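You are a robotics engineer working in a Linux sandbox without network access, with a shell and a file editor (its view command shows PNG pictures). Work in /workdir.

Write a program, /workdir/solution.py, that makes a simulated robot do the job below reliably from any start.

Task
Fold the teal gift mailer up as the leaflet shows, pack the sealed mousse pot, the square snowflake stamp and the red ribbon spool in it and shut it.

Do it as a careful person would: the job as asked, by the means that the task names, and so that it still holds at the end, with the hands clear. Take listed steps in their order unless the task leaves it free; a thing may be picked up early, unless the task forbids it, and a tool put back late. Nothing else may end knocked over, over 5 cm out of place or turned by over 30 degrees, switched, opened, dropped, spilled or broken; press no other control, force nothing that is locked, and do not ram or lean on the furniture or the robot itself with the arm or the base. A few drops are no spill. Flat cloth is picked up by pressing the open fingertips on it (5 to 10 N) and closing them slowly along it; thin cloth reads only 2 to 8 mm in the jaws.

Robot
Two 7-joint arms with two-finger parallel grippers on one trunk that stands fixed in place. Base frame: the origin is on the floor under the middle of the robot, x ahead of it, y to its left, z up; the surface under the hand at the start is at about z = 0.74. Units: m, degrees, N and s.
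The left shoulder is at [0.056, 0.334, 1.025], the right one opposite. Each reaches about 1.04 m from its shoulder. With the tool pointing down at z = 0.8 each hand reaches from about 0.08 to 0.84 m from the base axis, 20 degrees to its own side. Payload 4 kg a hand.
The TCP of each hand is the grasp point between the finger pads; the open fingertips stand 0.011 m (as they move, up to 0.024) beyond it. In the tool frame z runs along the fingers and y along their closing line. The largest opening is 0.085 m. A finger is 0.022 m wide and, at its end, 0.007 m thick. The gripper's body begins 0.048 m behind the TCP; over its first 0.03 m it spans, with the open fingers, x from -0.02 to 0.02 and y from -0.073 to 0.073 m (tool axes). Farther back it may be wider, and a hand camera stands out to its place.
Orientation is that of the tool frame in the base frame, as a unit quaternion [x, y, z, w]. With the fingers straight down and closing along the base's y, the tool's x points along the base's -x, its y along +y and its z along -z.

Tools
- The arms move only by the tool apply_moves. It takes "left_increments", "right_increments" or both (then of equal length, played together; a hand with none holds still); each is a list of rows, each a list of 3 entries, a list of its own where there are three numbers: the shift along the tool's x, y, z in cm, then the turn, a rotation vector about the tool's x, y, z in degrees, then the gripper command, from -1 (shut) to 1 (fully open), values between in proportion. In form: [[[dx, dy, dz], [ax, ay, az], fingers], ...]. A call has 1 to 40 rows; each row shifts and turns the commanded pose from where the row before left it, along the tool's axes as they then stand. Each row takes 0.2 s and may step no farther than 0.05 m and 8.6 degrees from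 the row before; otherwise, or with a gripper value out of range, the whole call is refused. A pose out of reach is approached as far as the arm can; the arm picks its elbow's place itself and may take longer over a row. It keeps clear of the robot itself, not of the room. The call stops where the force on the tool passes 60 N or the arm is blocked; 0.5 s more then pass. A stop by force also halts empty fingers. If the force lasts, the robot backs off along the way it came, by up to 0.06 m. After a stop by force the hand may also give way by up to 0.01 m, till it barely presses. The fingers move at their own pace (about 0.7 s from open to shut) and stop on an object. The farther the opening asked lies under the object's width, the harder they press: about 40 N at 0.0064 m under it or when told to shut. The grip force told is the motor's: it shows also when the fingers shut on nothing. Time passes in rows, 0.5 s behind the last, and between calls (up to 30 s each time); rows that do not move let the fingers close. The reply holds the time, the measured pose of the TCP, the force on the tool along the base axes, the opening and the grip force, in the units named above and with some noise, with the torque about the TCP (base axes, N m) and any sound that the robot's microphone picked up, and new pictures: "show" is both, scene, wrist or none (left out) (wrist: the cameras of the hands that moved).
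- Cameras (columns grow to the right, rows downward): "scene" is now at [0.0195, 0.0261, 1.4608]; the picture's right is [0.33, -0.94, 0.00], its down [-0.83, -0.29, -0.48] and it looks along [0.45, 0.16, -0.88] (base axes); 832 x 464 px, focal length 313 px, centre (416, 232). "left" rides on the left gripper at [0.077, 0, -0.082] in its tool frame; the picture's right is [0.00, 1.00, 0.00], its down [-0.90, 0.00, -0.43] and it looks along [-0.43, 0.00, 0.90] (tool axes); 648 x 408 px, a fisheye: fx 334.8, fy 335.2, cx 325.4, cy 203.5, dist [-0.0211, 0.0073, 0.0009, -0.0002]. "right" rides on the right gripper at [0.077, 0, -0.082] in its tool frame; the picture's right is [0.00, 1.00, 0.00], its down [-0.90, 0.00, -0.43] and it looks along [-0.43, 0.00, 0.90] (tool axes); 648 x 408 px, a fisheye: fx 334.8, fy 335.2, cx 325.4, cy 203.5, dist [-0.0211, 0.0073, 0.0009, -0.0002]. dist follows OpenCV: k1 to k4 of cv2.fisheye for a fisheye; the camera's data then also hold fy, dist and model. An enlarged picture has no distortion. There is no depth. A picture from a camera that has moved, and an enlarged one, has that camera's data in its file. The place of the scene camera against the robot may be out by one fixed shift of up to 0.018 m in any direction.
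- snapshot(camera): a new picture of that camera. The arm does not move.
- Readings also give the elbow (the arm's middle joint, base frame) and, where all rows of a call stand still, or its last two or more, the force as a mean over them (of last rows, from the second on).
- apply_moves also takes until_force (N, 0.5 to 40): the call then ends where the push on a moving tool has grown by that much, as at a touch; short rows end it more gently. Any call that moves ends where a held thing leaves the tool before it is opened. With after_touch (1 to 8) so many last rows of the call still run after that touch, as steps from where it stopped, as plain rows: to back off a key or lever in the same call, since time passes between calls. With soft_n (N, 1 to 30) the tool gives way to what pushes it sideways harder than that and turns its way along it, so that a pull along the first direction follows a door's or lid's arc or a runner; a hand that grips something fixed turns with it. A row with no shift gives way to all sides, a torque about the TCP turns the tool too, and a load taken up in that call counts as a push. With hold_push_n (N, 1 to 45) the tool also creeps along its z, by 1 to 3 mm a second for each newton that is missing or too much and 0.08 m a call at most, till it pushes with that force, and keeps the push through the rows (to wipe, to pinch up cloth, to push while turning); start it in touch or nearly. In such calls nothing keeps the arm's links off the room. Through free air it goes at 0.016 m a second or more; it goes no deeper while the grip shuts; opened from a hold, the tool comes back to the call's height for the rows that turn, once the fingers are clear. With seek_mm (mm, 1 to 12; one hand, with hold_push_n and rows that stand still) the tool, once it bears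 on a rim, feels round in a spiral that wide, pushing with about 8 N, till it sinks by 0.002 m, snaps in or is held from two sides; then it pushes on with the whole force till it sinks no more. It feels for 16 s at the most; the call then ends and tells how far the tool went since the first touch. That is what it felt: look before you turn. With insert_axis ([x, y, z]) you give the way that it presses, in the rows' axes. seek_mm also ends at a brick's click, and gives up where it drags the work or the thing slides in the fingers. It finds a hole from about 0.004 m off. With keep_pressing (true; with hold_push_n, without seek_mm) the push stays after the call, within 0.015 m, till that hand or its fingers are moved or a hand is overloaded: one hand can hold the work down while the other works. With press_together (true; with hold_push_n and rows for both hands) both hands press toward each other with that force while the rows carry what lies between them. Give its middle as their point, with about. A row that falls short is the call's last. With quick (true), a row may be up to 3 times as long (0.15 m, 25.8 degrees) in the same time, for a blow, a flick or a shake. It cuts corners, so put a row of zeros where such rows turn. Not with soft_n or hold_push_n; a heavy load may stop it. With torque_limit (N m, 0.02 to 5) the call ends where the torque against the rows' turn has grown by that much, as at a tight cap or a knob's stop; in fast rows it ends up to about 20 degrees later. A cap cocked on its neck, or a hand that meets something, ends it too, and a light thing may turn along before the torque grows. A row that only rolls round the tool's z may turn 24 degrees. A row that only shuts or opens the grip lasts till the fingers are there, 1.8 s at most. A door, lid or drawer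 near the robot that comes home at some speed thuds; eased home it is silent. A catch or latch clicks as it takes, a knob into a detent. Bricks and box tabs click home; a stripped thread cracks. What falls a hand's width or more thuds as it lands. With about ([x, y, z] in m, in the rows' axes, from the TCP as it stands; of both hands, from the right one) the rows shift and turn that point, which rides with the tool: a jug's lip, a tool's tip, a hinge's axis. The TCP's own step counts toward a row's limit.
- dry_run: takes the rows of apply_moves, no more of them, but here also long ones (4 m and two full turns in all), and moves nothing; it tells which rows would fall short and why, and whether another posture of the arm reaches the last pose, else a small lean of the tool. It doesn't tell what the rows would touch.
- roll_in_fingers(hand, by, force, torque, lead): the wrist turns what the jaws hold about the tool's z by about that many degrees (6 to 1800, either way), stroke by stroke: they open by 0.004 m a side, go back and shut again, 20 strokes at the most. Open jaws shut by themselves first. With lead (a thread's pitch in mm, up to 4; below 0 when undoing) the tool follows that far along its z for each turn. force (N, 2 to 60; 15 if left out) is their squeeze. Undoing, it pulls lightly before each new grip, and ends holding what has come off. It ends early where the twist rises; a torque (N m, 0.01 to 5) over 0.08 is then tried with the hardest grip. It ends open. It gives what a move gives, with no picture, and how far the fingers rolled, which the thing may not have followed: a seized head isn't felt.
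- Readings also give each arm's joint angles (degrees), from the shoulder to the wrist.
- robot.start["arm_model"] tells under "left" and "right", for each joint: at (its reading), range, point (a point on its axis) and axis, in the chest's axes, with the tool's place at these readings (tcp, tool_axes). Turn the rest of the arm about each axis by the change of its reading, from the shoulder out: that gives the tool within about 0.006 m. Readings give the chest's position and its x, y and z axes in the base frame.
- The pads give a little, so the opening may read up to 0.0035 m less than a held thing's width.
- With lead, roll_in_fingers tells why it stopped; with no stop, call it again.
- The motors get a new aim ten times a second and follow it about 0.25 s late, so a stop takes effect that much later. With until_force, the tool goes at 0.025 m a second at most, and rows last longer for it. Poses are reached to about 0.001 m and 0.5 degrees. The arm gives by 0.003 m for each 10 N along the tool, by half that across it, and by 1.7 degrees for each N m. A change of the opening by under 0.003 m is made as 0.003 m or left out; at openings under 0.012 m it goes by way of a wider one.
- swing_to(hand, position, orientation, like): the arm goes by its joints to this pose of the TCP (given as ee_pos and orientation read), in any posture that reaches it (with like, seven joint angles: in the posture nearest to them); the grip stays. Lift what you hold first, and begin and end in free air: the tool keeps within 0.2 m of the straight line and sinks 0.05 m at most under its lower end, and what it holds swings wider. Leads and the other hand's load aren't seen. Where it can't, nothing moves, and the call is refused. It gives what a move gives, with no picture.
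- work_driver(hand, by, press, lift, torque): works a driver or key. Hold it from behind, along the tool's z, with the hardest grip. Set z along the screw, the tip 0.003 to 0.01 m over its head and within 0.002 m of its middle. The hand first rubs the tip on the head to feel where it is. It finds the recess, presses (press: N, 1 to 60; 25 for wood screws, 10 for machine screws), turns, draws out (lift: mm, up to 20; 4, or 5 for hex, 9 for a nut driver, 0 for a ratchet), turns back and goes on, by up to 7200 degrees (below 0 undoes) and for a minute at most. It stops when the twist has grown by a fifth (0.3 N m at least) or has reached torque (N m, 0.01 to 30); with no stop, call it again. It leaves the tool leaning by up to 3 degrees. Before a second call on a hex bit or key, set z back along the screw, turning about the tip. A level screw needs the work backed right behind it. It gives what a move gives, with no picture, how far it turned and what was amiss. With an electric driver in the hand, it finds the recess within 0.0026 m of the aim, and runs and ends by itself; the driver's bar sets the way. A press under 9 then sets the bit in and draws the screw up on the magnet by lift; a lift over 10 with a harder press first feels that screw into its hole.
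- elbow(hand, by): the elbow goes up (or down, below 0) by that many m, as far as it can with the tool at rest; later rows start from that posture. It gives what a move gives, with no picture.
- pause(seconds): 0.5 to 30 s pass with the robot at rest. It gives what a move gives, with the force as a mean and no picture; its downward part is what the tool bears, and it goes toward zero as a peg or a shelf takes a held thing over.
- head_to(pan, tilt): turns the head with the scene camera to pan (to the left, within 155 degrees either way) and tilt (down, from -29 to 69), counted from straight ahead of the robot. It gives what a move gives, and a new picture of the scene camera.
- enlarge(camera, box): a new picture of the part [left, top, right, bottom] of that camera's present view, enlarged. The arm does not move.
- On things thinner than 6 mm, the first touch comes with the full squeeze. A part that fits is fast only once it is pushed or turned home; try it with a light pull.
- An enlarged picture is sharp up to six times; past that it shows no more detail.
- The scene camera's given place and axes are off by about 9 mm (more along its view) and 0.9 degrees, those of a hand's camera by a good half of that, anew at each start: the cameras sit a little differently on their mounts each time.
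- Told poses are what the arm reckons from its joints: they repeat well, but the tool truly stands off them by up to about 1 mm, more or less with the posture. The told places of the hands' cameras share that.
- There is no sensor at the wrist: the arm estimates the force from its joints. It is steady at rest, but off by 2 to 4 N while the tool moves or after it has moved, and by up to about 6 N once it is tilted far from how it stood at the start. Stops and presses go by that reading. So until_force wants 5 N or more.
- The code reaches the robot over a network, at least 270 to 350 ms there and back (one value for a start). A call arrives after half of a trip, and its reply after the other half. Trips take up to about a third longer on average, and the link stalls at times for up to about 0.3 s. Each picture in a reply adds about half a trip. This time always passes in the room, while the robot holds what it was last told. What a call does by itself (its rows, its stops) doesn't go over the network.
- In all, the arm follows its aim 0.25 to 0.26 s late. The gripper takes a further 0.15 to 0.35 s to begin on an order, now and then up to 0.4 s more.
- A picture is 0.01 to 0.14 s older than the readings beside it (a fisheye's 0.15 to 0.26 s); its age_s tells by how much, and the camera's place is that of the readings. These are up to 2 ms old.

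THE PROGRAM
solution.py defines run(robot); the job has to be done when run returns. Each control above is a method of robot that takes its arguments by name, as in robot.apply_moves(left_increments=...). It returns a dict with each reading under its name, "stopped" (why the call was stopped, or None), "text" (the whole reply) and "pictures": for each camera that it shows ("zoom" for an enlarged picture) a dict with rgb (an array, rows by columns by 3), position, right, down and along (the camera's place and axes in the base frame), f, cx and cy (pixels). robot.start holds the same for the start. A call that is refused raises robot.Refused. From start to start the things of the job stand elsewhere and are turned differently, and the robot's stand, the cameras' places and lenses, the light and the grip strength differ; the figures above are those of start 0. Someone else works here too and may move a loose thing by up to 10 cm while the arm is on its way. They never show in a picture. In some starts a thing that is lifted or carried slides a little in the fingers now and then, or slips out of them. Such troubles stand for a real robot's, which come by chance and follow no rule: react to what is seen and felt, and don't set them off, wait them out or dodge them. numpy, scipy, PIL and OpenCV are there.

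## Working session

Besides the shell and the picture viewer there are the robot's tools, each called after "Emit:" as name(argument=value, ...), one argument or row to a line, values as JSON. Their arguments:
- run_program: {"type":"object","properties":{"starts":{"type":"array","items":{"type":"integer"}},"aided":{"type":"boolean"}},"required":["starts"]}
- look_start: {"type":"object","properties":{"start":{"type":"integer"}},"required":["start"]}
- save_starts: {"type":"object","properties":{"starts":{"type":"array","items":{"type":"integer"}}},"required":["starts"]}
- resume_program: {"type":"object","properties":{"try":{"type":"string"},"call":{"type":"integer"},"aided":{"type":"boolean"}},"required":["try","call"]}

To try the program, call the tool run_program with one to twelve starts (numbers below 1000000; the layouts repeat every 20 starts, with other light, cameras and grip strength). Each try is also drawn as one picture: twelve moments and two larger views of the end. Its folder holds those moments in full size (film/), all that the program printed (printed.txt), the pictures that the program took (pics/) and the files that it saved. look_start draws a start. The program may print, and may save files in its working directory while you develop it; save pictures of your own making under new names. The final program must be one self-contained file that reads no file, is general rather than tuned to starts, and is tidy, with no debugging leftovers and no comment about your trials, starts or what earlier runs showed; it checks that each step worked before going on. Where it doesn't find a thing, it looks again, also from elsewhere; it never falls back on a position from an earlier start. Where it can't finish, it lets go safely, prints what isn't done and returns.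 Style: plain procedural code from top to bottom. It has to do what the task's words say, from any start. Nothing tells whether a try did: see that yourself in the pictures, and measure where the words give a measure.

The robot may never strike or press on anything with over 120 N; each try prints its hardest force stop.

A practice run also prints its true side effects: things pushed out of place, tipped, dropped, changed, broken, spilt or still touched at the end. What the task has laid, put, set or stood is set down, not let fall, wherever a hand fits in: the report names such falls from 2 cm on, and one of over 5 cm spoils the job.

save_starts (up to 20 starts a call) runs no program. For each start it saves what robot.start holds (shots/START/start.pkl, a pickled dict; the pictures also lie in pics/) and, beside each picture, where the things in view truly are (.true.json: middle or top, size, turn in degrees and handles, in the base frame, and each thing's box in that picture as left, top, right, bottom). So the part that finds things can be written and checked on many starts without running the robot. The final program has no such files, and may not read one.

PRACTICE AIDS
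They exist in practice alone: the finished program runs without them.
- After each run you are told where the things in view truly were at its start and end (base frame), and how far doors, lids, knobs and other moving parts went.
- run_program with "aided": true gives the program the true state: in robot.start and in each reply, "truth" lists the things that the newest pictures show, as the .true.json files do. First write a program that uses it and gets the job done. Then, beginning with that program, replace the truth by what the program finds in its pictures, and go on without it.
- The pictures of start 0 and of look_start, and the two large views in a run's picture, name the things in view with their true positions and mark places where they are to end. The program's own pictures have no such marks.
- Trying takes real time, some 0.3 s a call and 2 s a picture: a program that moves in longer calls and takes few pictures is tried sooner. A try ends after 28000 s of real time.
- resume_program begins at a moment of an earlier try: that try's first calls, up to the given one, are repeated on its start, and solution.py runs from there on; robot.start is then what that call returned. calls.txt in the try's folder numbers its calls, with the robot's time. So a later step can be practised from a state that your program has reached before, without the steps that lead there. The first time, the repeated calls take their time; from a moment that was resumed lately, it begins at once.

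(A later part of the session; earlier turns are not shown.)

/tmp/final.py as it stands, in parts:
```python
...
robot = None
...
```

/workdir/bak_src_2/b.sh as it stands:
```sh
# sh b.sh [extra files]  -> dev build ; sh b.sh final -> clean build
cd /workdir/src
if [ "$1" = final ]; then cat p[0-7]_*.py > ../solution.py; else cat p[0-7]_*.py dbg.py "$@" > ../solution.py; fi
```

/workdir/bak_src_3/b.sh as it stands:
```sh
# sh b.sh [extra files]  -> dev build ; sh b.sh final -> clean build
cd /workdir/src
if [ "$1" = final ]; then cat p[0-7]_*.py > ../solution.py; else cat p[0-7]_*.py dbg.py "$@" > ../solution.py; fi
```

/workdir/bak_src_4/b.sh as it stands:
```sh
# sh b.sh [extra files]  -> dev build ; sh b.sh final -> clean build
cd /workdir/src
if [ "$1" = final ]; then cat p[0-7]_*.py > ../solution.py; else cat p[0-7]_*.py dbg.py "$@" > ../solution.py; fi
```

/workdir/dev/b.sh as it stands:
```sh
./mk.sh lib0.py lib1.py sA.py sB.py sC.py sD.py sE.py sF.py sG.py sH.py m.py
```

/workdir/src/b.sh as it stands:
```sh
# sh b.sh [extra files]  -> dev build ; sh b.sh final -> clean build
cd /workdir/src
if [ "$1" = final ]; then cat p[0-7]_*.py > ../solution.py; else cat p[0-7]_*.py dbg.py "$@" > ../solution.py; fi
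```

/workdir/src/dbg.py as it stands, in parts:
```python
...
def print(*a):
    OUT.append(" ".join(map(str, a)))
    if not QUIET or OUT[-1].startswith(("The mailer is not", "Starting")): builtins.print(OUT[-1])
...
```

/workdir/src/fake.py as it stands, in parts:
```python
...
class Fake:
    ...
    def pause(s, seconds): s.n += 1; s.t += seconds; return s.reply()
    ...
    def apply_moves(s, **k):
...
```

```bash
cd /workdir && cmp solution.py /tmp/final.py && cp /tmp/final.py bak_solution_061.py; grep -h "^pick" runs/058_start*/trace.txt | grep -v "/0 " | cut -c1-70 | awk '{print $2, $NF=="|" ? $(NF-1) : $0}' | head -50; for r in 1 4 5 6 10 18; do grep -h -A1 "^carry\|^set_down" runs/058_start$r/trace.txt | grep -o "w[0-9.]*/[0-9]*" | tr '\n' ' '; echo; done
cat > solution.py <<'E'
def run(robot):
    def show(tag, r):
        print(tag, r["t"], r["right_gripper_width"], r["right_grip_force"], r["right_ee_pos"], r.get("stopped"))
    show("start", robot.start)
    print(robot.start["text"][:600])
    g = 43 / 85.3 * 2 - 1
    for i in range(3):
        show("pause", robot.pause(seconds=0.5))
    for i in range(3):
        show("hold", robot.apply_moves(right_increments=[[[0, 0, 0], [0, 0, 0], g]]))
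    for i in range(4):
        show("lift", robot.apply_moves(right_increments=[[[0, 0, -0.5], [0, 0, 0], g]]))
    for i in range(2):
        show("pause", robot.pause(seconds=0.5))
E
```

```text
223 w40.1/18
236 pick 236 r[ 302.9 -109.4 12.2] F[-1 3 0] w45.2/4 | mou[ 302. -110. 13.
249 w43.9/18
224 w39.9/18
249 w44.4/6
262 w44.1/18
232 w40.0/18
245 w45.2/4
258 w43.6/18
241 w40.0/18
254 pick 254 r[143.3 -23.2 11.6] F[ 3 0 -0] w40.0/18 | sno[144. -23. 12.]t
252 w40.0/19
275 w45.1/4
288 pick 288 r[320.5 110.3 11.6] F[ 1 1 -1] w44.0/19 | rib[321. 112. 12.]t
236 w40.0/19
249 w45.1/4
262 w44.0/19
222 w40.0/18
235 w45.1/5
248 w43.9/17
222 w40.1/18
235 w44.5/13
248 w42.8/29
261 w43.5/1
262 w42.8/9
275 pick 275 r[294.2 138.6 11 ] F[ 0 1 -2] w44.1/17 | rib[294. 137. 12.]t0
w40.1/19 w40.1/18 w47.9/0 w47.9/0 w85.3/0 w85.3/0 w45.2/4 w45.2/3 w54.4/0 w54.4/0 w85.3/0 w85.3/0 w43.9/18 w43.9/18 w51.7/0 w51.7/0 w85.3/0 w85.3/0 
w40.0/19 w40.0/19 w48.1/0 w48.1/0 w85.1/0 w85.1/0 w45.1/4 w44.8/4 w54.4/0 w54.4/0 w85.1/0 w85.1/0 w44.0/18 w44.0/18 w51.4/0 w52.2/0 w85.1/0 w85.1/0 
w40.0/19 w40.0/19 w48.0/0 w48.0/0 w85.1/0 w85.1/0 w45.1/3 w45.1/3 w54.3/0 w54.3/0 w85.1/0 w85.1/0 w44.0/19 w44.0/19 w51.9/0 w51.9/0 w84.7/0 w85.1/0 
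w40.0/17 w40.0/17 w48.0/0 w48.0/0 w85.2/0 w85.2/0 w45.1/5 w45.1/5 w54.4/0 w54.4/0 w85.2/0 w85.2/0 w43.9/17 w43.9/16 w52.0/0 w52.0/0 w84.8/0 w85.2/0 
w39.9/17 w39.9/17 w47.9/0 w47.9/0 w85.1/0 w85.1/0 w44.4/5 w44.4/6 w53.6/0 w53.6/0 w85.1/0 w85.1/0 w44.1/18 w44.1/19 w51.4/0 w51.4/0 w85.1/0 w85.1/0 
w40.0/21 w40.0/21 w48.1/0 w48.1/0 w85.1/0 w85.1/0 w45.2/4 w45.2/4 w54.4/0 w54.4/0 w85.1/0 w85.1/0 w43.6/21 w43.6/21 w52.7/0 w52.4/0 w85.1/0 w85.1/0 
```

Emit:
resume_program(
  try="060_start20",
  call=209,
)

```text
start 20: the program ran to its end; ended at 462 s after 12 calls; force stops 0; side effects: sampler pot is still touched; picture: runs/062_start20/film.png
truly, at the start (base frame, m): teal gift mailer middle [0.5, 0.276, 0.741], turned -126.0 degrees; sealed mousse pot middle [0.328, -0.098, 0.752], turned -55.0 degrees; teal gift mailer inside top [0.503, 0.274, 0.743], turned -126.0 degrees; square snowflake stamp middle [0.423, -0.084, 0.752], turned -82.0 degrees; red ribbon spool middle [0.553, -0.12, 0.751], turned -77.0 degrees; teal gift mailer front wall middle [0.431, 0.326, 0.741], turned to 0.0 degrees (shut 90.0, open 0.0); teal gift mailer right front ear middle [0.365, 0.232, 0.741], turned to -0.0 degrees (shut 90.0, open 0.0); teal gift mailer left front ear middle [0.498, 0.418, 0.741], turned to -0.0 degrees (shut 90.0, open 0.0); teal gift mailer right outer wall middle [0.429, 0.177, 0.741], turned to -0.0 degrees (shut 90.0, open 0.0); teal gift mailer left outer wall middle [0.571, 0.376, 0.741], turned to -0.0 degrees (shut 90.0, open 0.0); teal gift mailer back wall middle [0.57, 0.226, 0.741], turned to -0.0 degrees (shut 90.0, open 0.0); teal gift mailer right wall top middle [0.41, 0.15, 0.741], turned to 0.0 degrees (shut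 90.0, open 0.0); teal gift mailer right inner wall middle [0.391, 0.124, 0.741], turned to 0.0 degrees (shut 90.0, open 0.0); teal gift mailer right lid wing middle [0.578, 0.093, 0.741], turned to 0.0 degrees (shut 90.0, open 0.0); teal gift mailer left wall top middle [0.59, 0.402, 0.741], turned to 0.0 degrees (shut 90.0, open 0.0); teal gift mailer right back ear middle [0.502, 0.134, 0.741], turned to 0.0 degrees (shut 90.0, open 0.0)
truly, at the end (base frame, m): teal gift mailer middle [0.532, 0.154, 0.741], turned -90.0 degrees; sealed mousse pot middle [0.327, -0.099, 0.773], turned -55.0 degrees; teal gift mailer inside top [0.536, 0.154, 0.743], turned -90.0 degrees; square snowflake stamp middle [0.423, -0.084, 0.752], turned -82.0 degrees; red ribbon spool middle [0.553, -0.12, 0.751], turned -77.0 degrees; teal gift mailer left lid wing middle [0.589, 0.257, 0.855], turned to 1.3 degrees (shut 90.0, open 0.0); teal gift mailer tuck flap middle [0.59, 0.154, 0.935], turned to 0.1 degrees (shut 90.0, open 0.0); teal gift mailer right front ear middle [0.501, 0.064, 0.769], turned to 89.5 degrees (shut 90.0, open 0.0); teal gift mailer left wall top middle [0.532, 0.244, 0.8], turned to 80.3 degrees (shut 90.0, open 0.0); teal gift mailer lid middle [0.59, 0.154, 0.854], turned to 0.2 degrees (shut 90.0, open 0.0); teal gift mailer right outer wall middle [0.532, 0.06, 0.771], turned to 89.6 degrees (shut 90.0, open 0.0); teal gift mailer right wall top middle [0.532, 0.064, 0.8], turned to 80.6 degrees (shut 90.0, open 0.0); teal gift mailer right inner wall middle [0.532, 0.067, 0.772], turned to 98.6 degrees (shut 90.0, open 0.0); teal gift mailer left outer wall middle [0.532, 0.247, 0.771], turned to 89.6 degrees (shut 90.0, open 0.0); teal gift mailer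 left inner wall middle [0.532, 0.24, 0.772], turned to 98.9 degrees (shut 90.0, open 0.0); teal gift mailer front wall middle [0.476, 0.154, 0.77], turned to 90.5 degrees (shut 90.0, open 0.0)
truly, parts that move: teal gift mailer front wall turns from 90 (shut) to 0 (open) degrees: 0 at the start, 0 to 90.5 on the way, 90.5 at the end; teal gift mailer right front ear turns from 90 (shut) to 0 (open) degrees: -0 at the start, -0 to 89.5 on the way, 89.5 at the end; teal gift mailer left front ear turns from 90 (shut) to 0 (open) degrees: -0 at the start, -0 to -0 on the way, -0 at the end; teal gift mailer right outer wall turns from 90 (shut) to 0 (open) degrees: -0 at the start, -0 to 89.6 on the way, 89.6 at the end; teal gift mailer left outer wall turns from 90 (shut) to 0 (open) degrees: -0 at the start, -0 to 89.6 on the way, 89.6 at the end; teal gift mailer back wall turns from 90 (shut) to 0 (open) degrees: -0 at the start, -0 to -0 on the way, -0 at the end; teal gift mailer right wall top turns from 90 (shut) to 0 (open) degrees: 0 at the start, 0 to 80.6 on the way, 80.6 at the end; teal gift mailer right inner wall turns from 90 (shut) to 0 (open) degrees: 0 at the start, 0 to 98.6 on the way, 98.6 at the end
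start 448.6 0.0448 10.7 [0.3275, -0.099, 0.7736] None
t: 448.6
left_ee_pos: [0.5743, 0.3345, 1.0197]
left_orientation: [-0.192, 0.954, -0.19, -0.13]
left_force: [0.8, -2.7, 0.1]
left_wrist_torque: [0.13, 0.18, 0.0]
left_gripper_width: 0.0848
left_grip_force: 0.0
left_joint angles: [-36.9, 54.3, -67.0, 57.0, 22.1, 96.9, 141.2]
left_elbow: [0.325, 0.5401, 1.275]
right_ee_pos: [0.3275, -0.099, 0.7736]
right_orientation: [0.192, 0.981, -0.003, 0.015]
right_force: [-2.0, 0.1, 1.6]
right_wrist_torque: [0.0, -0.08, 0.06]
right_gripper_width: 0.0448
right_grip_force: 10.7
right_joint angles: [33.8, 34.4, -11.0, 124.4, 20.9, 22.2, 95.4]
right_elbow: [0.25
pause 449.9 0.046 0.0 [0.3273, -0.0992, 0.7726] None
pause 451.2 0.044 2.4 [0.3274, -0.0991, 0.7727] None
pause 452.6 0.044 2.9 [0.3274, -0.0991, 0.7727] None
hold 453.4 0.044 2.5 [0.3274, -0.0991, 0.7727] stopped in row 1 (right hand): the held thing left the tool; the commanded pose is now the measured one
hold 454.4 0.044 3.1 [0.3274, -0.0991, 0.7727] None
hold 455.4 0.044 2.9 [0.3274, -0.0991, 0.7727] None
lift 456.4 0.044 2.8 [0.3274, -0.099, 0.7783] None
lift 457.5 0.044 2.3 [0.3267, -0.0993, 0.7823] None
lift 458.5 0.044 2.7 [0.3269, -0.0993, 0.7878] None
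lift 459.5 0.044 2.4 [0.3267, -0.0993, 0.793] None
pause 460.8 0.044 2.8 [0.3266, -0.0992, 0.7926] None
pause 462.2 0.044 2.7 [0.3267, -0.0992, 0.7927] None
```

```bash
cd /workdir && cp solution.py /tmp/probe.py && cp /tmp/final.py solution.py && wc -l solution.py
```

```text
1427 solution.py
```

```bash
cd /workdir && sh src/b.sh final && cmp solution.py /tmp/final.py
```

```text
(no output)
```

Emit:
run_program(
  starts=[21,24,25,26,29,30,35,38,42,43,49,54],
)

```text
start 21: the program ran to its end; ended at 730 s after 338 calls; force stops 0; side effects: none; picture: runs/063_start21/film.png
truly, at the start (base frame, m): teal gift mailer middle [0.477, 0.113, 0.741], turned -18.0 degrees; sealed mousse pot middle [0.419, -0.167, 0.752], turned -86.0 degrees; teal gift mailer inside top [0.478, 0.117, 0.743], turned -18.0 degrees; square snowflake stamp middle [0.518, -0.159, 0.752], turned -117.0 degrees; red ribbon spool middle [0.594, -0.163, 0.751], turned -84.0 degrees; teal gift mailer back wall middle [0.503, 0.194, 0.741], turned to -0.0 degrees (shut 90.0, open 0.0); teal gift mailer right back ear middle [0.612, 0.158, 0.741], turned to 0.0 degrees (shut 90.0, open 0.0); teal gift mailer lid middle [0.528, 0.274, 0.741], turned to -0.0 degrees (shut 90.0, open 0.0); teal gift mailer right outer wall middle [0.593, 0.075, 0.741], turned to -0.0 degrees (shut 90.0, open 0.0); teal gift mailer right lid wing middle [0.627, 0.244, 0.741], turned to 0.0 degrees (shut 90.0, open 0.0); teal gift mailer left back ear middle [0.393, 0.228, 0.741], turned to 0.0 degrees (shut 90.0, open 0.0); teal gift mailer right wall top middle [0.624, 0.066, 0.741], turned to 0.0 degrees (shut 90.0, open 0.0); teal gift mailer front wall middle [0.451,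 0.032, 0.741], turned to 0.0 degrees (shut 90.0, open 0.0); teal gift mailer left outer wall middle [0.36, 0.15, 0.741], turned to -0.0 degrees (shut 90.0, open 0.0); teal gift mailer left lid wing middle [0.43, 0.307, 0.741], turned to 0.0 degrees (shut 90.0, open 0.0); teal gift mailer tuck flap middle [0.553, 0.351, 0.741], turned to -0.0 degrees (shut 90.0, open 0.0)
truly, at the end (base frame, m): teal gift mailer left wall top middle [0.529, 0.217, 0.8], turned to 80.4 degrees (shut 90.0, open 0.0); teal gift mailer right wall top middle [0.528, 0.036, 0.8], turned to 88.8 degrees (shut 90.0, open 0.0); teal gift mailer left lid wing middle [0.53, 0.209, 0.776], turned to 90.0 degrees (shut 90.0, open 0.0); teal gift mailer right lid wing middle [0.528, 0.044, 0.776], turned to 88.9 degrees (shut 90.0, open 0.0); teal gift mailer left outer wall middle [0.529, 0.22, 0.771], turned to 89.6 degrees (shut 90.0, open 0.0); teal gift mailer right outer wall middle [0.528, 0.033, 0.771], turned to 89.5 degrees (shut 90.0, open 0.0); teal gift mailer left inner wall middle [0.529, 0.213, 0.772], turned to 98.8 degrees (shut 90.0, open 0.0); teal gift mailer right inner wall middle [0.528, 0.04, 0.771], turned to 90.5 degrees (shut 90.0, open 0.0); teal gift mailer lid middle [0.529, 0.127, 0.797], turned to 91.2 degrees (shut 90.0, open 0.0); teal gift mailer back wall middle [0.584, 0.126, 0.771], turned to 91.2 degrees (shut 90.0, open 0.0); teal gift mailer tuck flap middle [0.475, 0.127, 0.769], turned to 88.4 degrees (shut 90.0, open 0.0); teal gift mailer front wall middle [0.472, 0.127, 0.77], turned to 89.2 degrees (shut 90.0, open 0.0); mailer leaflet middle [0.93, 0.201, 0.873], turned -77.0 degrees; snowflake t-shirt middle [0.683, 0.63, 0.772], its own corners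 (two of the hem, then the upper outer ends) [[0.604, 0.625, 0.741], [0.676, 0.633, 0.741], [0.732, 0.531, 0.741], [0.628, 0.706, 0.741]], the middle of its top edge [0.767, 0.607, 0.745], 20% lying open
truly, parts that move: teal gift mailer back wall turns from 90 (shut) to 0 (open) degrees: -0 at the start, -0 to 92.2 on the way, 91.2 at the end; teal gift mailer right back ear turns from 90 (shut) to 0 (open) degrees: 0 at the start, -4.8 to 153.1 on the way, 89.5 at the end; teal gift mailer lid turns from 90 (shut) to 0 (open) degrees: -0 at the start, -4.7 to 91.2 on the way, 91.2 at the end; teal gift mailer right outer wall turns from 90 (shut) to 0 (open) degrees: -0 at the start, -0 to 90.5 on the way, 89.5 at the end; teal gift mailer right lid wing turns from 90 (shut) to 0 (open) degrees: 0 at the start, 0 to 149.8 on the way, 88.9 at the end; teal gift mailer left back ear turns from 90 (shut) to 0 (open) degrees: 0 at the start, -1 to 157.6 on the way, 89.5 at the end; teal gift mailer right wall top turns from 90 (shut) to 0 (open) degrees: 0 at the start, 0 to 90.2 on the way, 88.8 at the end; teal gift mailer front wall turns from 90 (shut) to 0 (open) degrees: 0 at the start, 0 to 137.8 on the way, 89.2 at the end

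start 24: the program ran to its end; ended at 755 s after 346 calls; force stops 0; side effects: none; picture: runs/063_start24/film.png
truly, at the start (base frame, m): teal gift mailer middle [0.537, 0.106, 0.741], turned 63.0 degrees; sealed mousse pot middle [0.439, -0.213, 0.752], turned -96.0 degrees; teal gift mailer inside top [0.533, 0.108, 0.743], turned 63.0 degrees; square snowflake stamp middle [0.561, -0.214, 0.752], turned -113.0 degrees; red ribbon spool middle [0.638, -0.191, 0.751], turned -104.0 degrees; teal gift mailer right back ear middle [0.514, 0.246, 0.741], turned to 0.0 degrees (shut 90.0, open 0.0); teal gift mailer back wall middle [0.46, 0.145, 0.741], turned to -0.0 degrees (shut 90.0, open 0.0); teal gift mailer right outer wall middle [0.592, 0.215, 0.741], turned to -0.0 degrees (shut 90.0, open 0.0); teal gift mailer right lid wing middle [0.431, 0.275, 0.741], turned to 0.0 degrees (shut 90.0, open 0.0); teal gift mailer right wall top middle [0.607, 0.244, 0.741], turned to 0.0 degrees (shut 90.0, open 0.0); teal gift mailer lid middle [0.386, 0.182, 0.741], turned to -0.0 degrees (shut 90.0, open 0.0); teal gift mailer right inner wall middle [0.621, 0.273, 0.741], turned to 0.0 degrees (shut 90.0, open 0.0); teal gift mailer right front ear middle [0.664, 0.17, 0.741], turned to -0.0 degrees (shut 90.0, open 0.0); teal gift mailer front wall middle [0.613, 0.067, 0.741], turned to 0.0 degrees (shut 90.0, open 0.0); teal gift mailer left back ear middle [0.41, 0.041, 0.741], turned to 0.0 degrees (shut 90.0, open 0.0); teal gift mailer tuck flap middle [0.314, 0.219, 0.741], turned to -0.0 degrees (shut 90.0, open 0.0)
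truly, at the end (base frame, m): teal gift mailer right wall top middle [0.536, 0.032, 0.8], turned to 84.3 degrees (shut 90.0, open 0.0); teal gift mailer left wall top middle [0.542, 0.212, 0.8], turned to 80.2 degrees (shut 90.0, open 0.0); teal gift mailer right lid wing middle [0.537, 0.04, 0.776], turned to 89.0 degrees (shut 90.0, open 0.0); teal gift mailer left lid wing middle [0.542, 0.204, 0.776], turned to 89.0 degrees (shut 90.0, open 0.0); teal gift mailer right outer wall middle [0.536, 0.029, 0.771], turned to 89.5 degrees (shut 90.0, open 0.0); teal gift mailer left outer wall middle [0.542, 0.215, 0.771], turned to 89.6 degrees (shut 90.0, open 0.0); teal gift mailer right inner wall middle [0.536, 0.036, 0.772], turned to 95.0 degrees (shut 90.0, open 0.0); teal gift mailer left inner wall middle [0.542, 0.208, 0.772], turned to 99.0 degrees (shut 90.0, open 0.0); teal gift mailer lid middle [0.539, 0.122, 0.797], turned to 91.3 degrees (shut 90.0, open 0.0); teal gift mailer back wall middle [0.595, 0.12, 0.771], turned to 91.1 degrees (shut 90.0, open 0.0); teal gift mailer front wall middle [0.482, 0.124, 0.77], turned to 89.3 degrees (shut 90.0, open 0.0); snowflake t-shirt middle [0.733, 0.579, 0.772], its own corners (two of the hem, then the upper outer ends) [[0.654, 0.575, 0.741], [0.726, 0.583, 0.741], [0.782, 0.481, 0.741], [0.678, 0.656, 0.741]], the middle of its top edge [0.817, 0.556, 0.745], 20% lying open; mailer leaflet middle [0.982, -0.019, 0.873], turned -80.0 degrees
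truly, parts that move: teal gift mailer right back ear turns from 90 (shut) to 0 (open) degrees: 0 at the start, -5 to 153.3 on the way, 89.5 at the end; teal gift mailer back wall turns from 90 (shut) to 0 (open) degrees: -0 at the start, -0 to 91.9 on the way, 91.1 at the end; teal gift mailer right outer wall turns from 90 (shut) to 0 (open) degrees: -0 at the start, -0 to 90.5 on the way, 89.5 at the end; teal gift mailer right lid wing turns from 90 (shut) to 0 (open) degrees: 0 at the start, 0 to 150.6 on the way, 89 at the end; teal gift mailer right wall top turns from 90 (shut) to 0 (open) degrees: 0 at the start, 0 to 85.6 on the way, 84.3 at the end; teal gift mailer lid turns from 90 (shut) to 0 (open) degrees: -0 at the start, -4.4 to 91.3 on the way, 91.3 at the end; teal gift mailer right inner wall turns from 90 (shut) to 0 (open) degrees: 0 at the start, 0 to 119.8 on the way, 95 at the end; teal gift mailer right front ear turns from 90 (shut) to 0 (open) degrees: -0 at the start, -4 to 156.4 on the way, 89.5 at the end

start 25: the program ran to its end; ended at 697 s after 327 calls; force stops 0; side effects: none; picture: runs/063_start25/film.png
truly, at the start (base frame, m): teal gift mailer middle [0.573, 0.252, 0.741], turned -110.0 degrees; sealed mousse pot middle [0.481, -0.153, 0.752], turned -77.0 degrees; teal gift mailer inside top [0.577, 0.25, 0.743], turned -110.0 degrees; square snowflake stamp middle [0.564, -0.189, 0.752], turned -109.0 degrees; red ribbon spool middle [0.675, -0.157, 0.751], turned -127.0 degrees; teal gift mailer front wall middle [0.493, 0.282, 0.741], turned to 0.0 degrees (shut 90.0, open 0.0); teal gift mailer left outer wall middle [0.616, 0.367, 0.741], turned to -0.0 degrees (shut 90.0, open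 0.0); teal gift mailer back wall middle [0.653, 0.222, 0.741], turned to -0.0 degrees (shut 90.0, open 0.0); teal gift mailer left front ear middle [0.534, 0.389, 0.741], turned to -0.0 degrees (shut 90.0, open 0.0); teal gift mailer left wall top middle [0.627, 0.397, 0.741], turned to 0.0 degrees (shut 90.0, open 0.0); teal gift mailer left back ear middle [0.692, 0.33, 0.741], turned to 0.0 degrees (shut 90.0, open 0.0); teal gift mailer right outer wall middle [0.53, 0.137, 0.741], turned to -0.0 degrees (shut 90.0, open 0.0); teal gift mailer right front ear middle [0.454, 0.174, 0.741], turned to -0.0 degrees (shut 90.0, open 0.0); teal gift mailer left inner wall middle [0.638, 0.427, 0.741], turned to 0.0 degrees (shut 90.0, open 0.0); teal gift mailer right back ear middle [0.612, 0.115, 0.741], turned to 0.0 degrees (shut 90.0, open 0.0); teal gift mailer right wall top middle [0.519, 0.107, 0.741], turned to 0.0 degrees (shut 90.0, open 0.0)
truly, at the end (base frame, m): teal gift mailer left wall top middle [0.54, 0.213, 0.8], turned to 80.8 degrees (shut 90.0, open 0.0); teal gift mailer right wall top middle [0.535, 0.033, 0.8], turned to 82.1 degrees (shut 90.0, open 0.0); teal gift mailer left lid wing middle [0.54, 0.205, 0.776], turned to 90.1 degrees (shut 90.0, open 0.0); teal gift mailer right lid wing middle [0.536, 0.04, 0.776], turned to 89.0 degrees (shut 90.0, open 0.0); teal gift mailer left outer wall middle [0.54, 0.216, 0.771], turned to 89.6 degrees (shut 90.0, open 0.0); teal gift mailer right outer wall middle [0.535, 0.029, 0.771], turned to 89.6 degrees (shut 90.0, open 0.0); teal gift mailer left inner wall middle [0.54, 0.209, 0.772], turned to 98.4 degrees (shut 90.0, open 0.0); teal gift mailer right inner wall middle [0.535,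 0.036, 0.772], turned to 97.1 degrees (shut 90.0, open 0.0); teal gift mailer lid middle [0.538, 0.123, 0.797], turned to 91.2 degrees (shut 90.0, open 0.0); teal gift mailer back wall middle [0.594, 0.121, 0.771], turned to 91.2 degrees (shut 90.0, open 0.0); teal gift mailer front wall middle [0.481, 0.124, 0.77], turned to 89.3 degrees (shut 90.0, open 0.0); snowflake t-shirt middle [0.733, 0.63, 0.772], its own corners (two of the hem, then the upper outer ends) [[0.654, 0.625, 0.741], [0.726, 0.633, 0.741], [0.782, 0.531, 0.741], [0.678, 0.706, 0.741]], the middle of its top edge [0.817, 0.607, 0.745], 20% lying open
truly, parts that move: teal gift mailer front wall turns from 90 (shut) to 0 (open) degrees: 0 at the start, 0 to 136.6 on the way, 89.3 at the end; teal gift mailer left outer wall turns from 90 (shut) to 0 (open) degrees: -0 at the start, -0 to 90.5 on the way, 89.6 at the end; teal gift mailer back wall turns from 90 (shut) to 0 (open) degrees: -0 at the start, -0 to 91.9 on the way, 91.2 at the end; teal gift mailer left front ear turns from 90 (shut) to 0 (open) degrees: -0 at the start, -3.9 to 162.5 on the way, 89.5 at the end; teal gift mailer left wall top turns from 90 (shut) to 0 (open) degrees: 0 at the start, 0 to 99.2 on the way, 80.8 at the end; teal gift mailer left back ear turns from 90 (shut) to 0 (open) degrees: 0 at the start, -0.9 to 158.8 on the way, 89.5 at the end; teal gift mailer right outer wall turns from 90 (shut) to 0 (open) degrees: -0 at the start, -0 to 90.5 on the way, 89.6 at the end; teal gift mailer right front ear turns from 90 (shut) to 0 (open) degrees: -0 at the start, -3.9 to 155.4 on the way, 89.5 at the end

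start 26: the program ran to its end; ended at 762 s after 356 calls; force stops 0; side effects: none; picture: runs/063_start26/film.png
truly, at the start (base frame, m): teal gift mailer middle [0.499, 0.122, 0.741], turned -29.0 degrees; sealed mousse pot middle [0.356, -0.19, 0.752], turned -126.0 degrees; teal gift mailer inside top [0.501, 0.126, 0.743], turned -29.0 degrees; square snowflake stamp middle [0.468, -0.211, 0.752], turned -108.0 degrees; red ribbon spool middle [0.553, -0.211, 0.751], turned -121.0 degrees; teal gift mailer left outer wall middle [0.392, 0.181, 0.741], turned to -0.0 degrees (shut 90.0, open 0.0); teal gift mailer left front ear middle [0.358, 0.104, 0.741], turned to -0.0 degrees (shut 90.0, open 0.0); teal gift mailer left wall top middle [0.363, 0.197, 0.741], turned to 0.0 degrees (shut 90.0, open 0.0); teal gift mailer front wall middle [0.458, 0.048, 0.741], turned to 0.0 degrees (shut 90.0, open 0.0); teal gift mailer left back ear middle [0.439, 0.251, 0.741], turned to 0.0 degrees (shut 90.0, open 0.0); teal gift mailer back wall middle [0.54, 0.198, 0.741], turned to -0.0 degrees (shut 90.0, open 0.0); teal gift mailer left inner wall middle [0.336, 0.212, 0.741], turned to 0.0 degrees (shut 90.0, open 0.0); teal gift mailer right outer wall middle [0.607, 0.064, 0.741], turned to -0.0 degrees (shut 90.0, open 0.0); teal gift mailer left lid wing middle [0.49, 0.321, 0.741], turned to 0.0 degrees (shut 90.0, open 0.0); teal gift mailer right front ear middle [0.56, -0.007, 0.741], turned to -0.0 degrees (shut 90.0, open 0.0); teal gift mailer lid middle [0.581, 0.271, 0.741], turned to -0.0 degrees (shut 90.0, open 0.0)
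truly, at the end (base frame, m): teal gift mailer left wall top middle [0.541, 0.213, 0.8], turned to 80.8 degrees (shut 90.0, open 0.0); teal gift mailer right wall top middle [0.537, 0.033, 0.8], turned to 84.6 degrees (shut 90.0, open 0.0); teal gift mailer left lid wing middle [0.541, 0.205, 0.776], turned to 89.8 degrees (shut 90.0, open 0.0); teal gift mailer left outer wall middle [0.541, 0.217, 0.771], turned to 89.6 degrees (shut 90.0, open 0.0); teal gift mailer right lid wing middle [0.538, 0.041, 0.776], turned to 89.0 degrees (shut 90.0, open 0.0); teal gift mailer left inner wall middle [0.541, 0.21, 0.772], turned to 98.4 degrees (shut 90.0, open 0.0); teal gift mailer right outer wall middle [0.537, 0.03, 0.771], turned to 89.5 degrees (shut 90.0, open 0.0); teal gift mailer right inner wall middle [0.537, 0.037, 0.772], turned to 94.6 degrees (shut 90.0, open 0.0); teal gift mailer lid middle [0.539, 0.123, 0.797], turned to 91.3 degrees (shut 90.0, open 0.0); teal gift mailer back wall middle [0.595, 0.122, 0.771], turned to 91.2 degrees (shut 90.0, open 0.0); teal gift mailer front wall middle [0.482, 0.124, 0.77], turned to 89.3 degrees (shut 90.0, open 0.0); mailer leaflet middle [0.881, 0.032, 0.873], turned -95.0 degrees; snowflake t-shirt middle [0.633, 0.58, 0.772], its own corners (two of the hem, then the upper outer ends) [[0.554, 0.575, 0.741], [0.626, 0.583, 0.741], [0.682, 0.481, 0.741], [0.578, 0.656, 0.741]], the middle of its top edge [0.717, 0.557, 0.745], 20% lying open
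truly, parts that move: teal gift mailer left outer wall turns from 90 (shut) to 0 (open) degrees: -0 at the start, -0 to 90.5 on the way, 89.6 at the end; teal gift mailer left front ear turns from 90 (shut) to 0 (open) degrees: -0 at the start, -8.9 to 163.7 on the way, 89.5 at the end; teal gift mailer left wall top turns from 90 (shut) to 0 (open) degrees: 0 at the start, 0 to 99.2 on the way, 80.8 at the end; teal gift mailer front wall turns from 90 (shut) to 0 (open) degrees: 0 at the start, 0 to 139.1 on the way, 89.3 at the end; teal gift mailer left back ear turns from 90 (shut) to 0 (open) degrees: 0 at the start, -1 to 158 on the way, 89.5 at the end; teal gift mailer back wall turns from 90 (shut) to 0 (open) degrees: -0 at the start, -0 to 91.9 on the way, 91.2 at the end; teal gift mailer left inner wall turns from 90 (shut) to 0 (open) degrees: 0 at the start, 0 to 109.1 on the way, 98.4 at the end; teal gift mailer right outer wall turns from 90 (shut) to 0 (open) degrees: -0 at the start, -0 to 90.4 on the way, 89.5 at the end
Starting anew on packing the mousse pot: stopped in row 5 (right hand): the held thing left the tool; the commanded pose is now the measured one

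start 29: the program ran to its end; ended at 749 s after 348 calls; force stops 0; side effects: none; picture: runs/063_start29/film.png
truly, at the start (base frame, m): teal gift mailer middle [0.539, 0.167, 0.741], turned -63.0 degrees; sealed mousse pot middle [0.478, -0.111, 0.752], turned -73.0 degrees; teal gift mailer inside top [0.542, 0.169, 0.743], turned -63.0 degrees; square snowflake stamp middle [0.556, -0.085, 0.752], turned -96.0 degrees; red ribbon spool middle [0.67, -0.139, 0.751], turned -89.0 degrees; teal gift mailer left outer wall middle [0.483, 0.276, 0.741], turned to -0.0 degrees (shut 90.0, open 0.0); teal gift mailer left wall top middle [0.468, 0.305, 0.741], turned to 0.0 degrees (shut 90.0, open 0.0); teal gift mailer left inner wall middle [0.454, 0.334, 0.741], turned to 0.0 degrees (shut 90.0, open 0.0); teal gift mailer left front ear middle [0.411, 0.231, 0.741], turned to -0.0 degrees (shut 90.0, open 0.0); teal gift mailer left back ear middle [0.561, 0.308, 0.741], turned to 0.0 degrees (shut 90.0, open 0.0); teal gift mailer front wall middle [0.463, 0.129, 0.741], turned to 0.0 degrees (shut 90.0, open 0.0); teal gift mailer back wall middle [0.615, 0.206, 0.741], turned to -0.0 degrees (shut 90.0, open 0.0); teal gift mailer left lid wing middle [0.643, 0.337, 0.741], turned to 0.0 degrees (shut 90.0, open 0.0); teal gift mailer lid middle [0.69, 0.244, 0.741], turned to -0.0 degrees (shut 90.0, open 0.0); teal gift mailer right outer wall middle [0.594, 0.058, 0.741], turned to -0.0 degrees (shut 90.0, open 0.0); teal gift mailer right front ear middle [0.516, 0.027, 0.741], turned to -0.0 degrees (shut 90.0, open 0.0)
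truly, at the end (base frame, m): teal gift mailer right wall top middle [0.531, 0.057, 0.8], turned to 83.3 degrees (shut 90.0, open 0.0); teal gift mailer left wall top middle [0.529, 0.237, 0.8], turned to 80.6 degrees (shut 90.0, open 0.0); teal gift mailer right lid wing middle [0.531, 0.065, 0.776], turned to 89.0 degrees (shut 90.0, open 0.0); teal gift mailer left lid wing middle [0.529, 0.229, 0.776], turned to 89.9 degrees (shut 90.0, open 0.0); teal gift mailer right outer wall middle [0.531, 0.054, 0.771], turned to 89.6 degrees (shut 90.0, open 0.0); teal gift mailer left outer wall middle [0.529, 0.241, 0.771], turned to 89.6 degrees (shut 90.0, open 0.0); teal gift mailer right inner wall middle [0.531, 0.061, 0.772], turned to 95.9 degrees (shut 90.0, open 0.0); teal gift mailer left inner wall middle [0.529, 0.234, 0.772], turned to 98.6 degrees (shut 90.0, open 0.0); teal gift mailer lid middle [0.53, 0.147, 0.797], turned to 91.2 degrees (shut 90.0, open 0.0); teal gift mailer back wall middle [0.586, 0.148, 0.771], turned to 91.2 degrees (shut 90.0, open 0.0); teal gift mailer front wall middle [0.473, 0.146, 0.77], turned to 89.2 degrees (shut 90.0, open 0.0)
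truly, parts that move: teal gift mailer left outer wall turns from 90 (shut) to 0 (open) degrees: -0 at the start, -0 to 90.5 on the way, 89.6 at the end; teal gift mailer left wall top turns from 90 (shut) to 0 (open) degrees: 0 at the start, 0 to 99.2 on the way, 80.6 at the end; teal gift mailer left inner wall turns from 90 (shut) to 0 (open) degrees: 0 at the start, 0 to 109.2 on the way, 98.6 at the end; teal gift mailer left front ear turns from 90 (shut) to 0 (open) degrees: -0 at the start, -6.7 to 163.5 on the way, 89.5 at the end; teal gift mailer left back ear turns from 90 (shut) to 0 (open) degrees: 0 at the start, -1 to 158.4 on the way, 89.5 at the end; teal gift mailer front wall turns from 90 (shut) to 0 (open) degrees: 0 at the start, 0 to 138 on the way, 89.2 at the end; teal gift mailer back wall turns from 90 (shut) to 0 (open) degrees: -0 at the start, -0 to 91.9 on the way, 91.2 at the end; teal gift mailer left lid wing turns from 90 (shut) to 0 (open) degrees: 0 at the start, 0 to 154.6 on the way, 89.9 at the end
Starting anew on packing the mousse pot: stopped in row 2 (right hand): the held thing left the tool; the commanded pose is now the measured one

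start 30: the program ran to its end; ended at 745 s after 342 calls; force stops 0; side effects: none; picture: runs/063_start30/film.png
truly, at the start (base frame, m): teal gift mailer middle [0.451, 0.038, 0.741], turned 6.0 degrees; sealed mousse pot middle [0.349, -0.223, 0.752], turned -107.0 degrees; teal gift mailer inside top [0.451, 0.042, 0.743], turned 6.0 degrees; square snowflake stamp middle [0.437, -0.209, 0.752], turned -82.0 degrees; red ribbon spool middle [0.523, -0.212, 0.751], turned -90.0 degrees; teal gift mailer back wall middle [0.442, 0.123, 0.741], turned to -0.0 degrees (shut 90.0, open 0.0); teal gift mailer front wall middle [0.46, -0.047, 0.741], turned to 0.0 degrees (shut 90.0, open 0.0); teal gift mailer right back ear middle [0.557, 0.133, 0.741], turned to 0.0 degrees (shut 90.0, open 0.0); teal gift mailer right outer wall middle [0.573, 0.05, 0.741], turned to -0.0 degrees (shut 90.0, open 0.0); teal gift mailer left back ear middle [0.328, 0.11, 0.741], turned to 0.0 degrees (shut 90.0, open 0.0); teal gift mailer left outer wall middle [0.329, 0.025, 0.741], turned to -0.0 degrees (shut 90.0, open 0.0); teal gift mailer lid middle [0.434, 0.206, 0.741], turned to -0.0 degrees (shut 90.0, open 0.0); teal gift mailer right wall top middle [0.605, 0.054, 0.741], turned to 0.0 degrees (shut 90.0, open 0.0); teal gift mailer right front ear middle [0.574, -0.034, 0.741], turned to -0.0 degrees (shut 90.0, open 0.0); teal gift mailer left wall top middle [0.297, 0.022, 0.741], turned to -0.0 degrees (shut 90.0, open 0.0); teal gift mailer right lid wing middle [0.537, 0.218, 0.741], turned to 0.0 degrees (shut 90.0, open 0.0)
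truly, at the end (base frame, m): teal gift mailer left wall top middle [0.543, 0.213, 0.8], turned to 80.5 degrees (shut 90.0, open 0.0); teal gift mailer right wall top middle [0.534, 0.033, 0.8], turned to 84.2 degrees (shut 90.0, open 0.0); teal gift mailer left lid wing middle [0.543, 0.205, 0.776], turned to 89.0 degrees (shut 90.0, open 0.0); teal gift mailer left outer wall middle [0.543, 0.217, 0.771], turned to 89.6 degrees (shut 90.0, open 0.0); teal gift mailer left inner wall middle [0.543, 0.21, 0.772], turned to 98.7 degrees (shut 90.0, open 0.0); teal gift mailer right lid wing middle [0.535, 0.041, 0.776], turned to 89.0 degrees (shut 90.0, open 0.0); teal gift mailer right outer wall middle [0.534, 0.03, 0.771], turned to 89.5 degrees (shut 90.0, open 0.0); teal gift mailer right inner wall middle [0.534, 0.037, 0.772], turned to 95.0 degrees (shut 90.0, open 0.0); teal gift mailer lid middle [0.539, 0.123, 0.797], turned to 91.2 degrees (shut 90.0, open 0.0); teal gift mailer back wall middle [0.594, 0.121, 0.771], turned to 91.2 degrees (shut 90.0, open 0.0); teal gift mailer tuck flap middle [0.485, 0.126, 0.769], turned to 88.4 degrees (shut 90.0, open 0.0); teal gift mailer front wall middle [0.482, 0.126, 0.77], turned to 89.2 degrees (shut 90.0, open 0.0); mailer leaflet middle [0.881, 0.02, 0.873], turned -91.0 degrees; snowflake t-shirt middle [0.633, 0.579, 0.772], its own corners (two of the hem, then the upper outer ends) [[0.554, 0.575, 0.741], [0.626, 0.583, 0.741], [0.682, 0.481, 0.741], [0.578, 0.656, 0.741]], the middle of its top edge [0.717, 0.556, 0.745], 20% lying open
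truly, parts that move: teal gift mailer back wall turns from 90 (shut) to 0 (open) degrees: -0 at the start, -0 to 91.7 on the way, 91.2 at the end; teal gift mailer front wall turns from 90 (shut) to 0 (open) degrees: 0 at the start, 0 to 138.9 on the way, 89.2 at the end; teal gift mailer right back ear turns from 90 (shut) to 0 (open) degrees: 0 at the start, -4.6 to 154 on the way, 89.5 at the end; teal gift mailer right outer wall turns from 90 (shut) to 0 (open) degrees: -0 at the start, -0 to 90.5 on the way, 89.5 at the end; teal gift mailer left back ear turns from 90 (shut) to 0 (open) degrees: 0 at the start, -1 to 157.5 on the way, 89.5 at the end; teal gift mailer left outer wall turns from 90 (shut) to 0 (open) degrees: -0 at the start, -0 to 90.5 on the way, 89.6 at the end; teal gift mailer lid turns from 90 (shut) to 0 (open) degrees: -0 at the start, -4.7 to 91.2 on the way, 91.2 at the end; teal gift mailer right wall top turns from 90 (shut) to 0 (open) degrees: 0 at the start, 0 to 85.6 on the way, 84.2 at the end

start 35: the program ran to its end; ended at 670 s after 301 calls; force stops 0; side effects: none; picture: runs/063_start35/film.png
truly, at the start (base frame, m): teal gift mailer middle [0.403, 0.125, 0.741], turned -99.0 degrees; sealed mousse pot middle [0.315, -0.146, 0.752], turned -93.0 degrees; teal gift mailer inside top [0.407, 0.125, 0.743], turned -99.0 degrees; square snowflake stamp middle [0.387, -0.13, 0.752], turned -108.0 degrees; red ribbon spool middle [0.484, -0.128, 0.751], turned -106.0 degrees; teal gift mailer left back ear middle [0.504, 0.225, 0.741], turned to 0.0 degrees (shut 90.0, open 0.0); teal gift mailer left outer wall middle [0.422, 0.246, 0.741], turned to -0.0 degrees (shut 90.0, open 0.0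); teal gift mailer left wall top middle [0.428, 0.278, 0.741], turned to 0.0 degrees (shut 90.0, open 0.0); teal gift mailer left lid wing middle [0.588, 0.2, 0.741], turned to 0.0 degrees (shut 90.0, open 0.0); teal gift mailer left inner wall middle [0.433, 0.31, 0.741], turned to 0.0 degrees (shut 90.0, open 0.0); teal gift mailer back wall middle [0.487, 0.112, 0.741], turned to -0.0 degrees (shut 90.0, open 0.0); teal gift mailer lid middle [0.57, 0.098, 0.741], turned to -0.0 degrees (shut 90.0, open 0.0); teal gift mailer left front ear middle [0.338, 0.252, 0.741], turned to -0.0 degrees (shut 90.0, open 0.0); teal gift mailer front wall middle [0.319, 0.139, 0.741], turned to 0.0 degrees (shut 90.0, open 0.0); teal gift mailer right lid wing middle [0.555, -0.004, 0.741], turned to 0.0 degrees (shut 90.0, open 0.0); teal gift mailer right back ear middle [0.468, -0.001, 0.741], turned to 0.0 degrees (shut 90.0, open 0.0)
truly, at the end (base frame, m): teal gift mailer left wall top middle [0.539, 0.251, 0.8], turned to 81.1 degrees (shut 90.0, open 0.0); teal gift mailer right wall top middle [0.535, 0.07, 0.8], turned to 87.0 degrees (shut 90.0, open 0.0); teal gift mailer right lid wing middle [0.536, 0.078, 0.776], turned to 89.0 degrees (shut 90.0, open 0.0); teal gift mailer left lid wing middle [0.539, 0.242, 0.776], turned to 90.4 degrees (shut 90.0, open 0.0); teal gift mailer right outer wall middle [0.535, 0.067, 0.771], turned to 89.5 degrees (shut 90.0, open 0.0); teal gift mailer left outer wall middle [0.539, 0.254, 0.771], turned to 89.6 degrees (shut 90.0, open 0.0); teal gift mailer left inner wall middle [0.539, 0.247, 0.772], turned to 98.1 degrees (shut 90.0, open 0.0); teal gift mailer right inner wall middle [0.535, 0.074, 0.771], turned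 to 92.3 degrees (shut 90.0, open 0.0); teal gift mailer lid middle [0.537, 0.161, 0.797], turned to 91.2 degrees (shut 90.0, open 0.0); teal gift mailer back wall middle [0.593, 0.159, 0.771], turned to 91.2 degrees (shut 90.0, open 0.0); teal gift mailer tuck flap middle [0.483, 0.162, 0.769], turned to 88.3 degrees (shut 90.0, open 0.0); teal gift mailer front wall middle [0.48, 0.162, 0.77], turned to 89.3 degrees (shut 90.0, open 0.0); mailer leaflet middle [0.829, 0.105, 0.873], turned -93.0 degrees; snowflake t-shirt middle [0.583, 0.63, 0.772], its own corners (two of the hem, then the upper outer ends) [[0.504, 0.625, 0.741], [0.576, 0.633, 0.741], [0.632, 0.531, 0.741], [0.528, 0.706, 0.741]], the middle of its top edge [0.667, 0.607, 0.745], 20% lying open
truly, parts that move: teal gift mailer left back ear turns from 90 (shut) to 0 (open) degrees: 0 at the start, -1 to 157.5 on the way, 89.5 at the end; teal gift mailer left outer wall turns from 90 (shut) to 0 (open) degrees: -0 at the start, -0 to 90.5 on the way, 89.6 at the end; teal gift mailer left wall top turns from 90 (shut) to 0 (open) degrees: 0 at the start, 0 to 99.3 on the way, 81.1 at the end; teal gift mailer left lid wing turns from 90 (shut) to 0 (open) degrees: 0 at the start, 0 to 154.7 on the way, 90.4 at the end; teal gift mailer left inner wall turns from 90 (shut) to 0 (open) degrees: 0 at the start, 0 to 99.4 on the way, 98.1 at the end; teal gift mailer back wall turns from 90 (shut) to 0 (open) degrees: -0 at the start, -0 to 92.2 on the way, 91.2 at the end; teal gift mailer lid turns from 90 (shut) to 0 (open) degrees: -0 at the start, -4.8 to 91.2 on the way, 91.2 at the end; teal gift mailer left front ear turns from 90 (shut) to 0 (open) degrees: -0 at the start, -7.4 to 163.1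 on the way, 89.5 at the end

start 38: the program ran to its end; ended at 753 s after 350 calls; force stops 0; side effects: none; picture: runs/063_start38/film.png
truly, at the start (base frame, m): teal gift mailer middle [0.537, -0.012, 0.741], turned -1.0 degrees; sealed mousse pot middle [0.427, -0.268, 0.752], turned -122.0 degrees; teal gift mailer inside top [0.537, -0.008, 0.743], turned -1.0 degrees; square snowflake stamp middle [0.543, -0.261, 0.752], turned -104.0 degrees; red ribbon spool middle [0.619, -0.286, 0.751], turned -92.0 degrees; teal gift mailer back wall middle [0.539, 0.074, 0.741], turned to -0.0 degrees (shut 90.0, open 0.0); teal gift mailer lid middle [0.54, 0.158, 0.741], turned to -0.0 degrees (shut 90.0, open 0.0); teal gift mailer left back ear middle [0.424, 0.074, 0.741], turned to 0.0 degrees (shut 90.0, open 0.0); teal gift mailer right back ear middle [0.653, 0.07, 0.741], turned to 0.0 degrees (shut 90.0, open 0.0); teal gift mailer left lid wing middle [0.437, 0.16, 0.741], turned to 0.0 degrees (shut 90.0, open 0.0); teal gift mailer right lid wing middle [0.643, 0.157, 0.741], turned to 0.0 degrees (shut 90.0, open 0.0); teal gift mailer left outer wall middle [0.414, -0.01, 0.741], turned to -0.0 degrees (shut 90.0, open 0.0); teal gift mailer right outer wall middle [0.659, -0.014, 0.741], turned to -0.0 degrees (shut 90.0, open 0.0); teal gift mailer tuck flap middle [0.542, 0.238, 0.741], turned to -0.0 degrees (shut 90.0, open 0.0); teal gift mailer front wall middle [0.535, -0.097, 0.741], turned to 0.0 degrees (shut 90.0, open 0.0); teal gift mailer left wall top middle [0.382, -0.009, 0.741], turned to -0.0 degrees (shut 90.0, open 0.0)
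truly, at the end (base frame, m): teal gift mailer right wall top middle [0.543, 0.027, 0.8], turned to 88.6 degrees (shut 90.0, open 0.0); teal gift mailer left wall top middle [0.539, 0.207, 0.8], turned to 80.3 degrees (shut 90.0, open 0.0); teal gift mailer right lid wing middle [0.543, 0.035, 0.776], turned to 88.9 degrees (shut 90.0, open 0.0); teal gift mailer left lid wing middle [0.54, 0.199, 0.776], turned to 89.6 degrees (shut 90.0, open 0.0); teal gift mailer right outer wall middle [0.543, 0.024, 0.771], turned to 89.5 degrees (shut 90.0, open 0.0); teal gift mailer left outer wall middle [0.539, 0.211, 0.771], turned to 89.6 degrees (shut 90.0, open 0.0); teal gift mailer left inner wall middle [0.539, 0.204, 0.772], turned to 98.9 degrees (shut 90.0, open 0.0); teal gift mailer right inner wall middle [0.543, 0.031, 0.771], turned to 90.7 degrees (shut 90.0, open 0.0); teal gift mailer lid middle [0.542, 0.117, 0.797], turned to 91.2 degrees (shut 90.0, open 0.0); teal gift mailer back wall middle [0.597, 0.119, 0.771], turned to 91.2 degrees (shut 90.0, open 0.0); teal gift mailer tuck flap middle [0.487, 0.116, 0.769], turned to 88.3 degrees (shut 90.0, open 0.0); teal gift mailer front wall middle [0.484, 0.116, 0.77], turned to 89.3 degrees (shut 90.0, open 0.0); snowflake t-shirt middle [0.733, 0.53, 0.772], its own corners (two of the hem, then the upper outer ends) [[0.654, 0.525, 0.741], [0.726, 0.533, 0.741], [0.782, 0.431, 0.741], [0.678, 0.606, 0.741]], the middle of its top edge [0.817, 0.507, 0.745], 20% lying open; mailer leaflet middle [0.979, 0.019, 0.873], turned -95.0 degrees
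truly, parts that move: teal gift mailer back wall turns from 90 (shut) to 0 (open) degrees: -0 at the start, -0 to 91.6 on the way, 91.2 at the end; teal gift mailer lid turns from 90 (shut) to 0 (open) degrees: -0 at the start, -4.8 to 91.2 on the way, 91.2 at the end; teal gift mailer left back ear turns from 90 (shut) to 0 (open) degrees: 0 at the start, -1 to 160.4 on the way, 89.5 at the end; teal gift mailer right back ear turns from 90 (shut) to 0 (open) degrees: 0 at the start, -4.7 to 155.8 on the way, 89.5 at the end; teal gift mailer left lid wing turns from 90 (shut) to 0 (open) degrees: 0 at the start, 0 to 153.8 on the way, 89.6 at the end; teal gift mailer right lid wing turns from 90 (shut) to 0 (open) degrees: 0 at the start, 0 to 149.8 on the way, 88.9 at the end; teal gift mailer left outer wall turns from 90 (shut) to 0 (open) degrees: -0 at the start, -0 to 90.5 on the way, 89.6 at the end; teal gift mailer right outer wall turns from 90 (shut) to 0 (open) degrees: -0 at the start, -0 to 90.4 on the way, 89.5 at the end

start 42: the program ran to its end; ended at 723 s after 331 calls; force stops 0; side effects: none; picture: runs/063_start42/film.png
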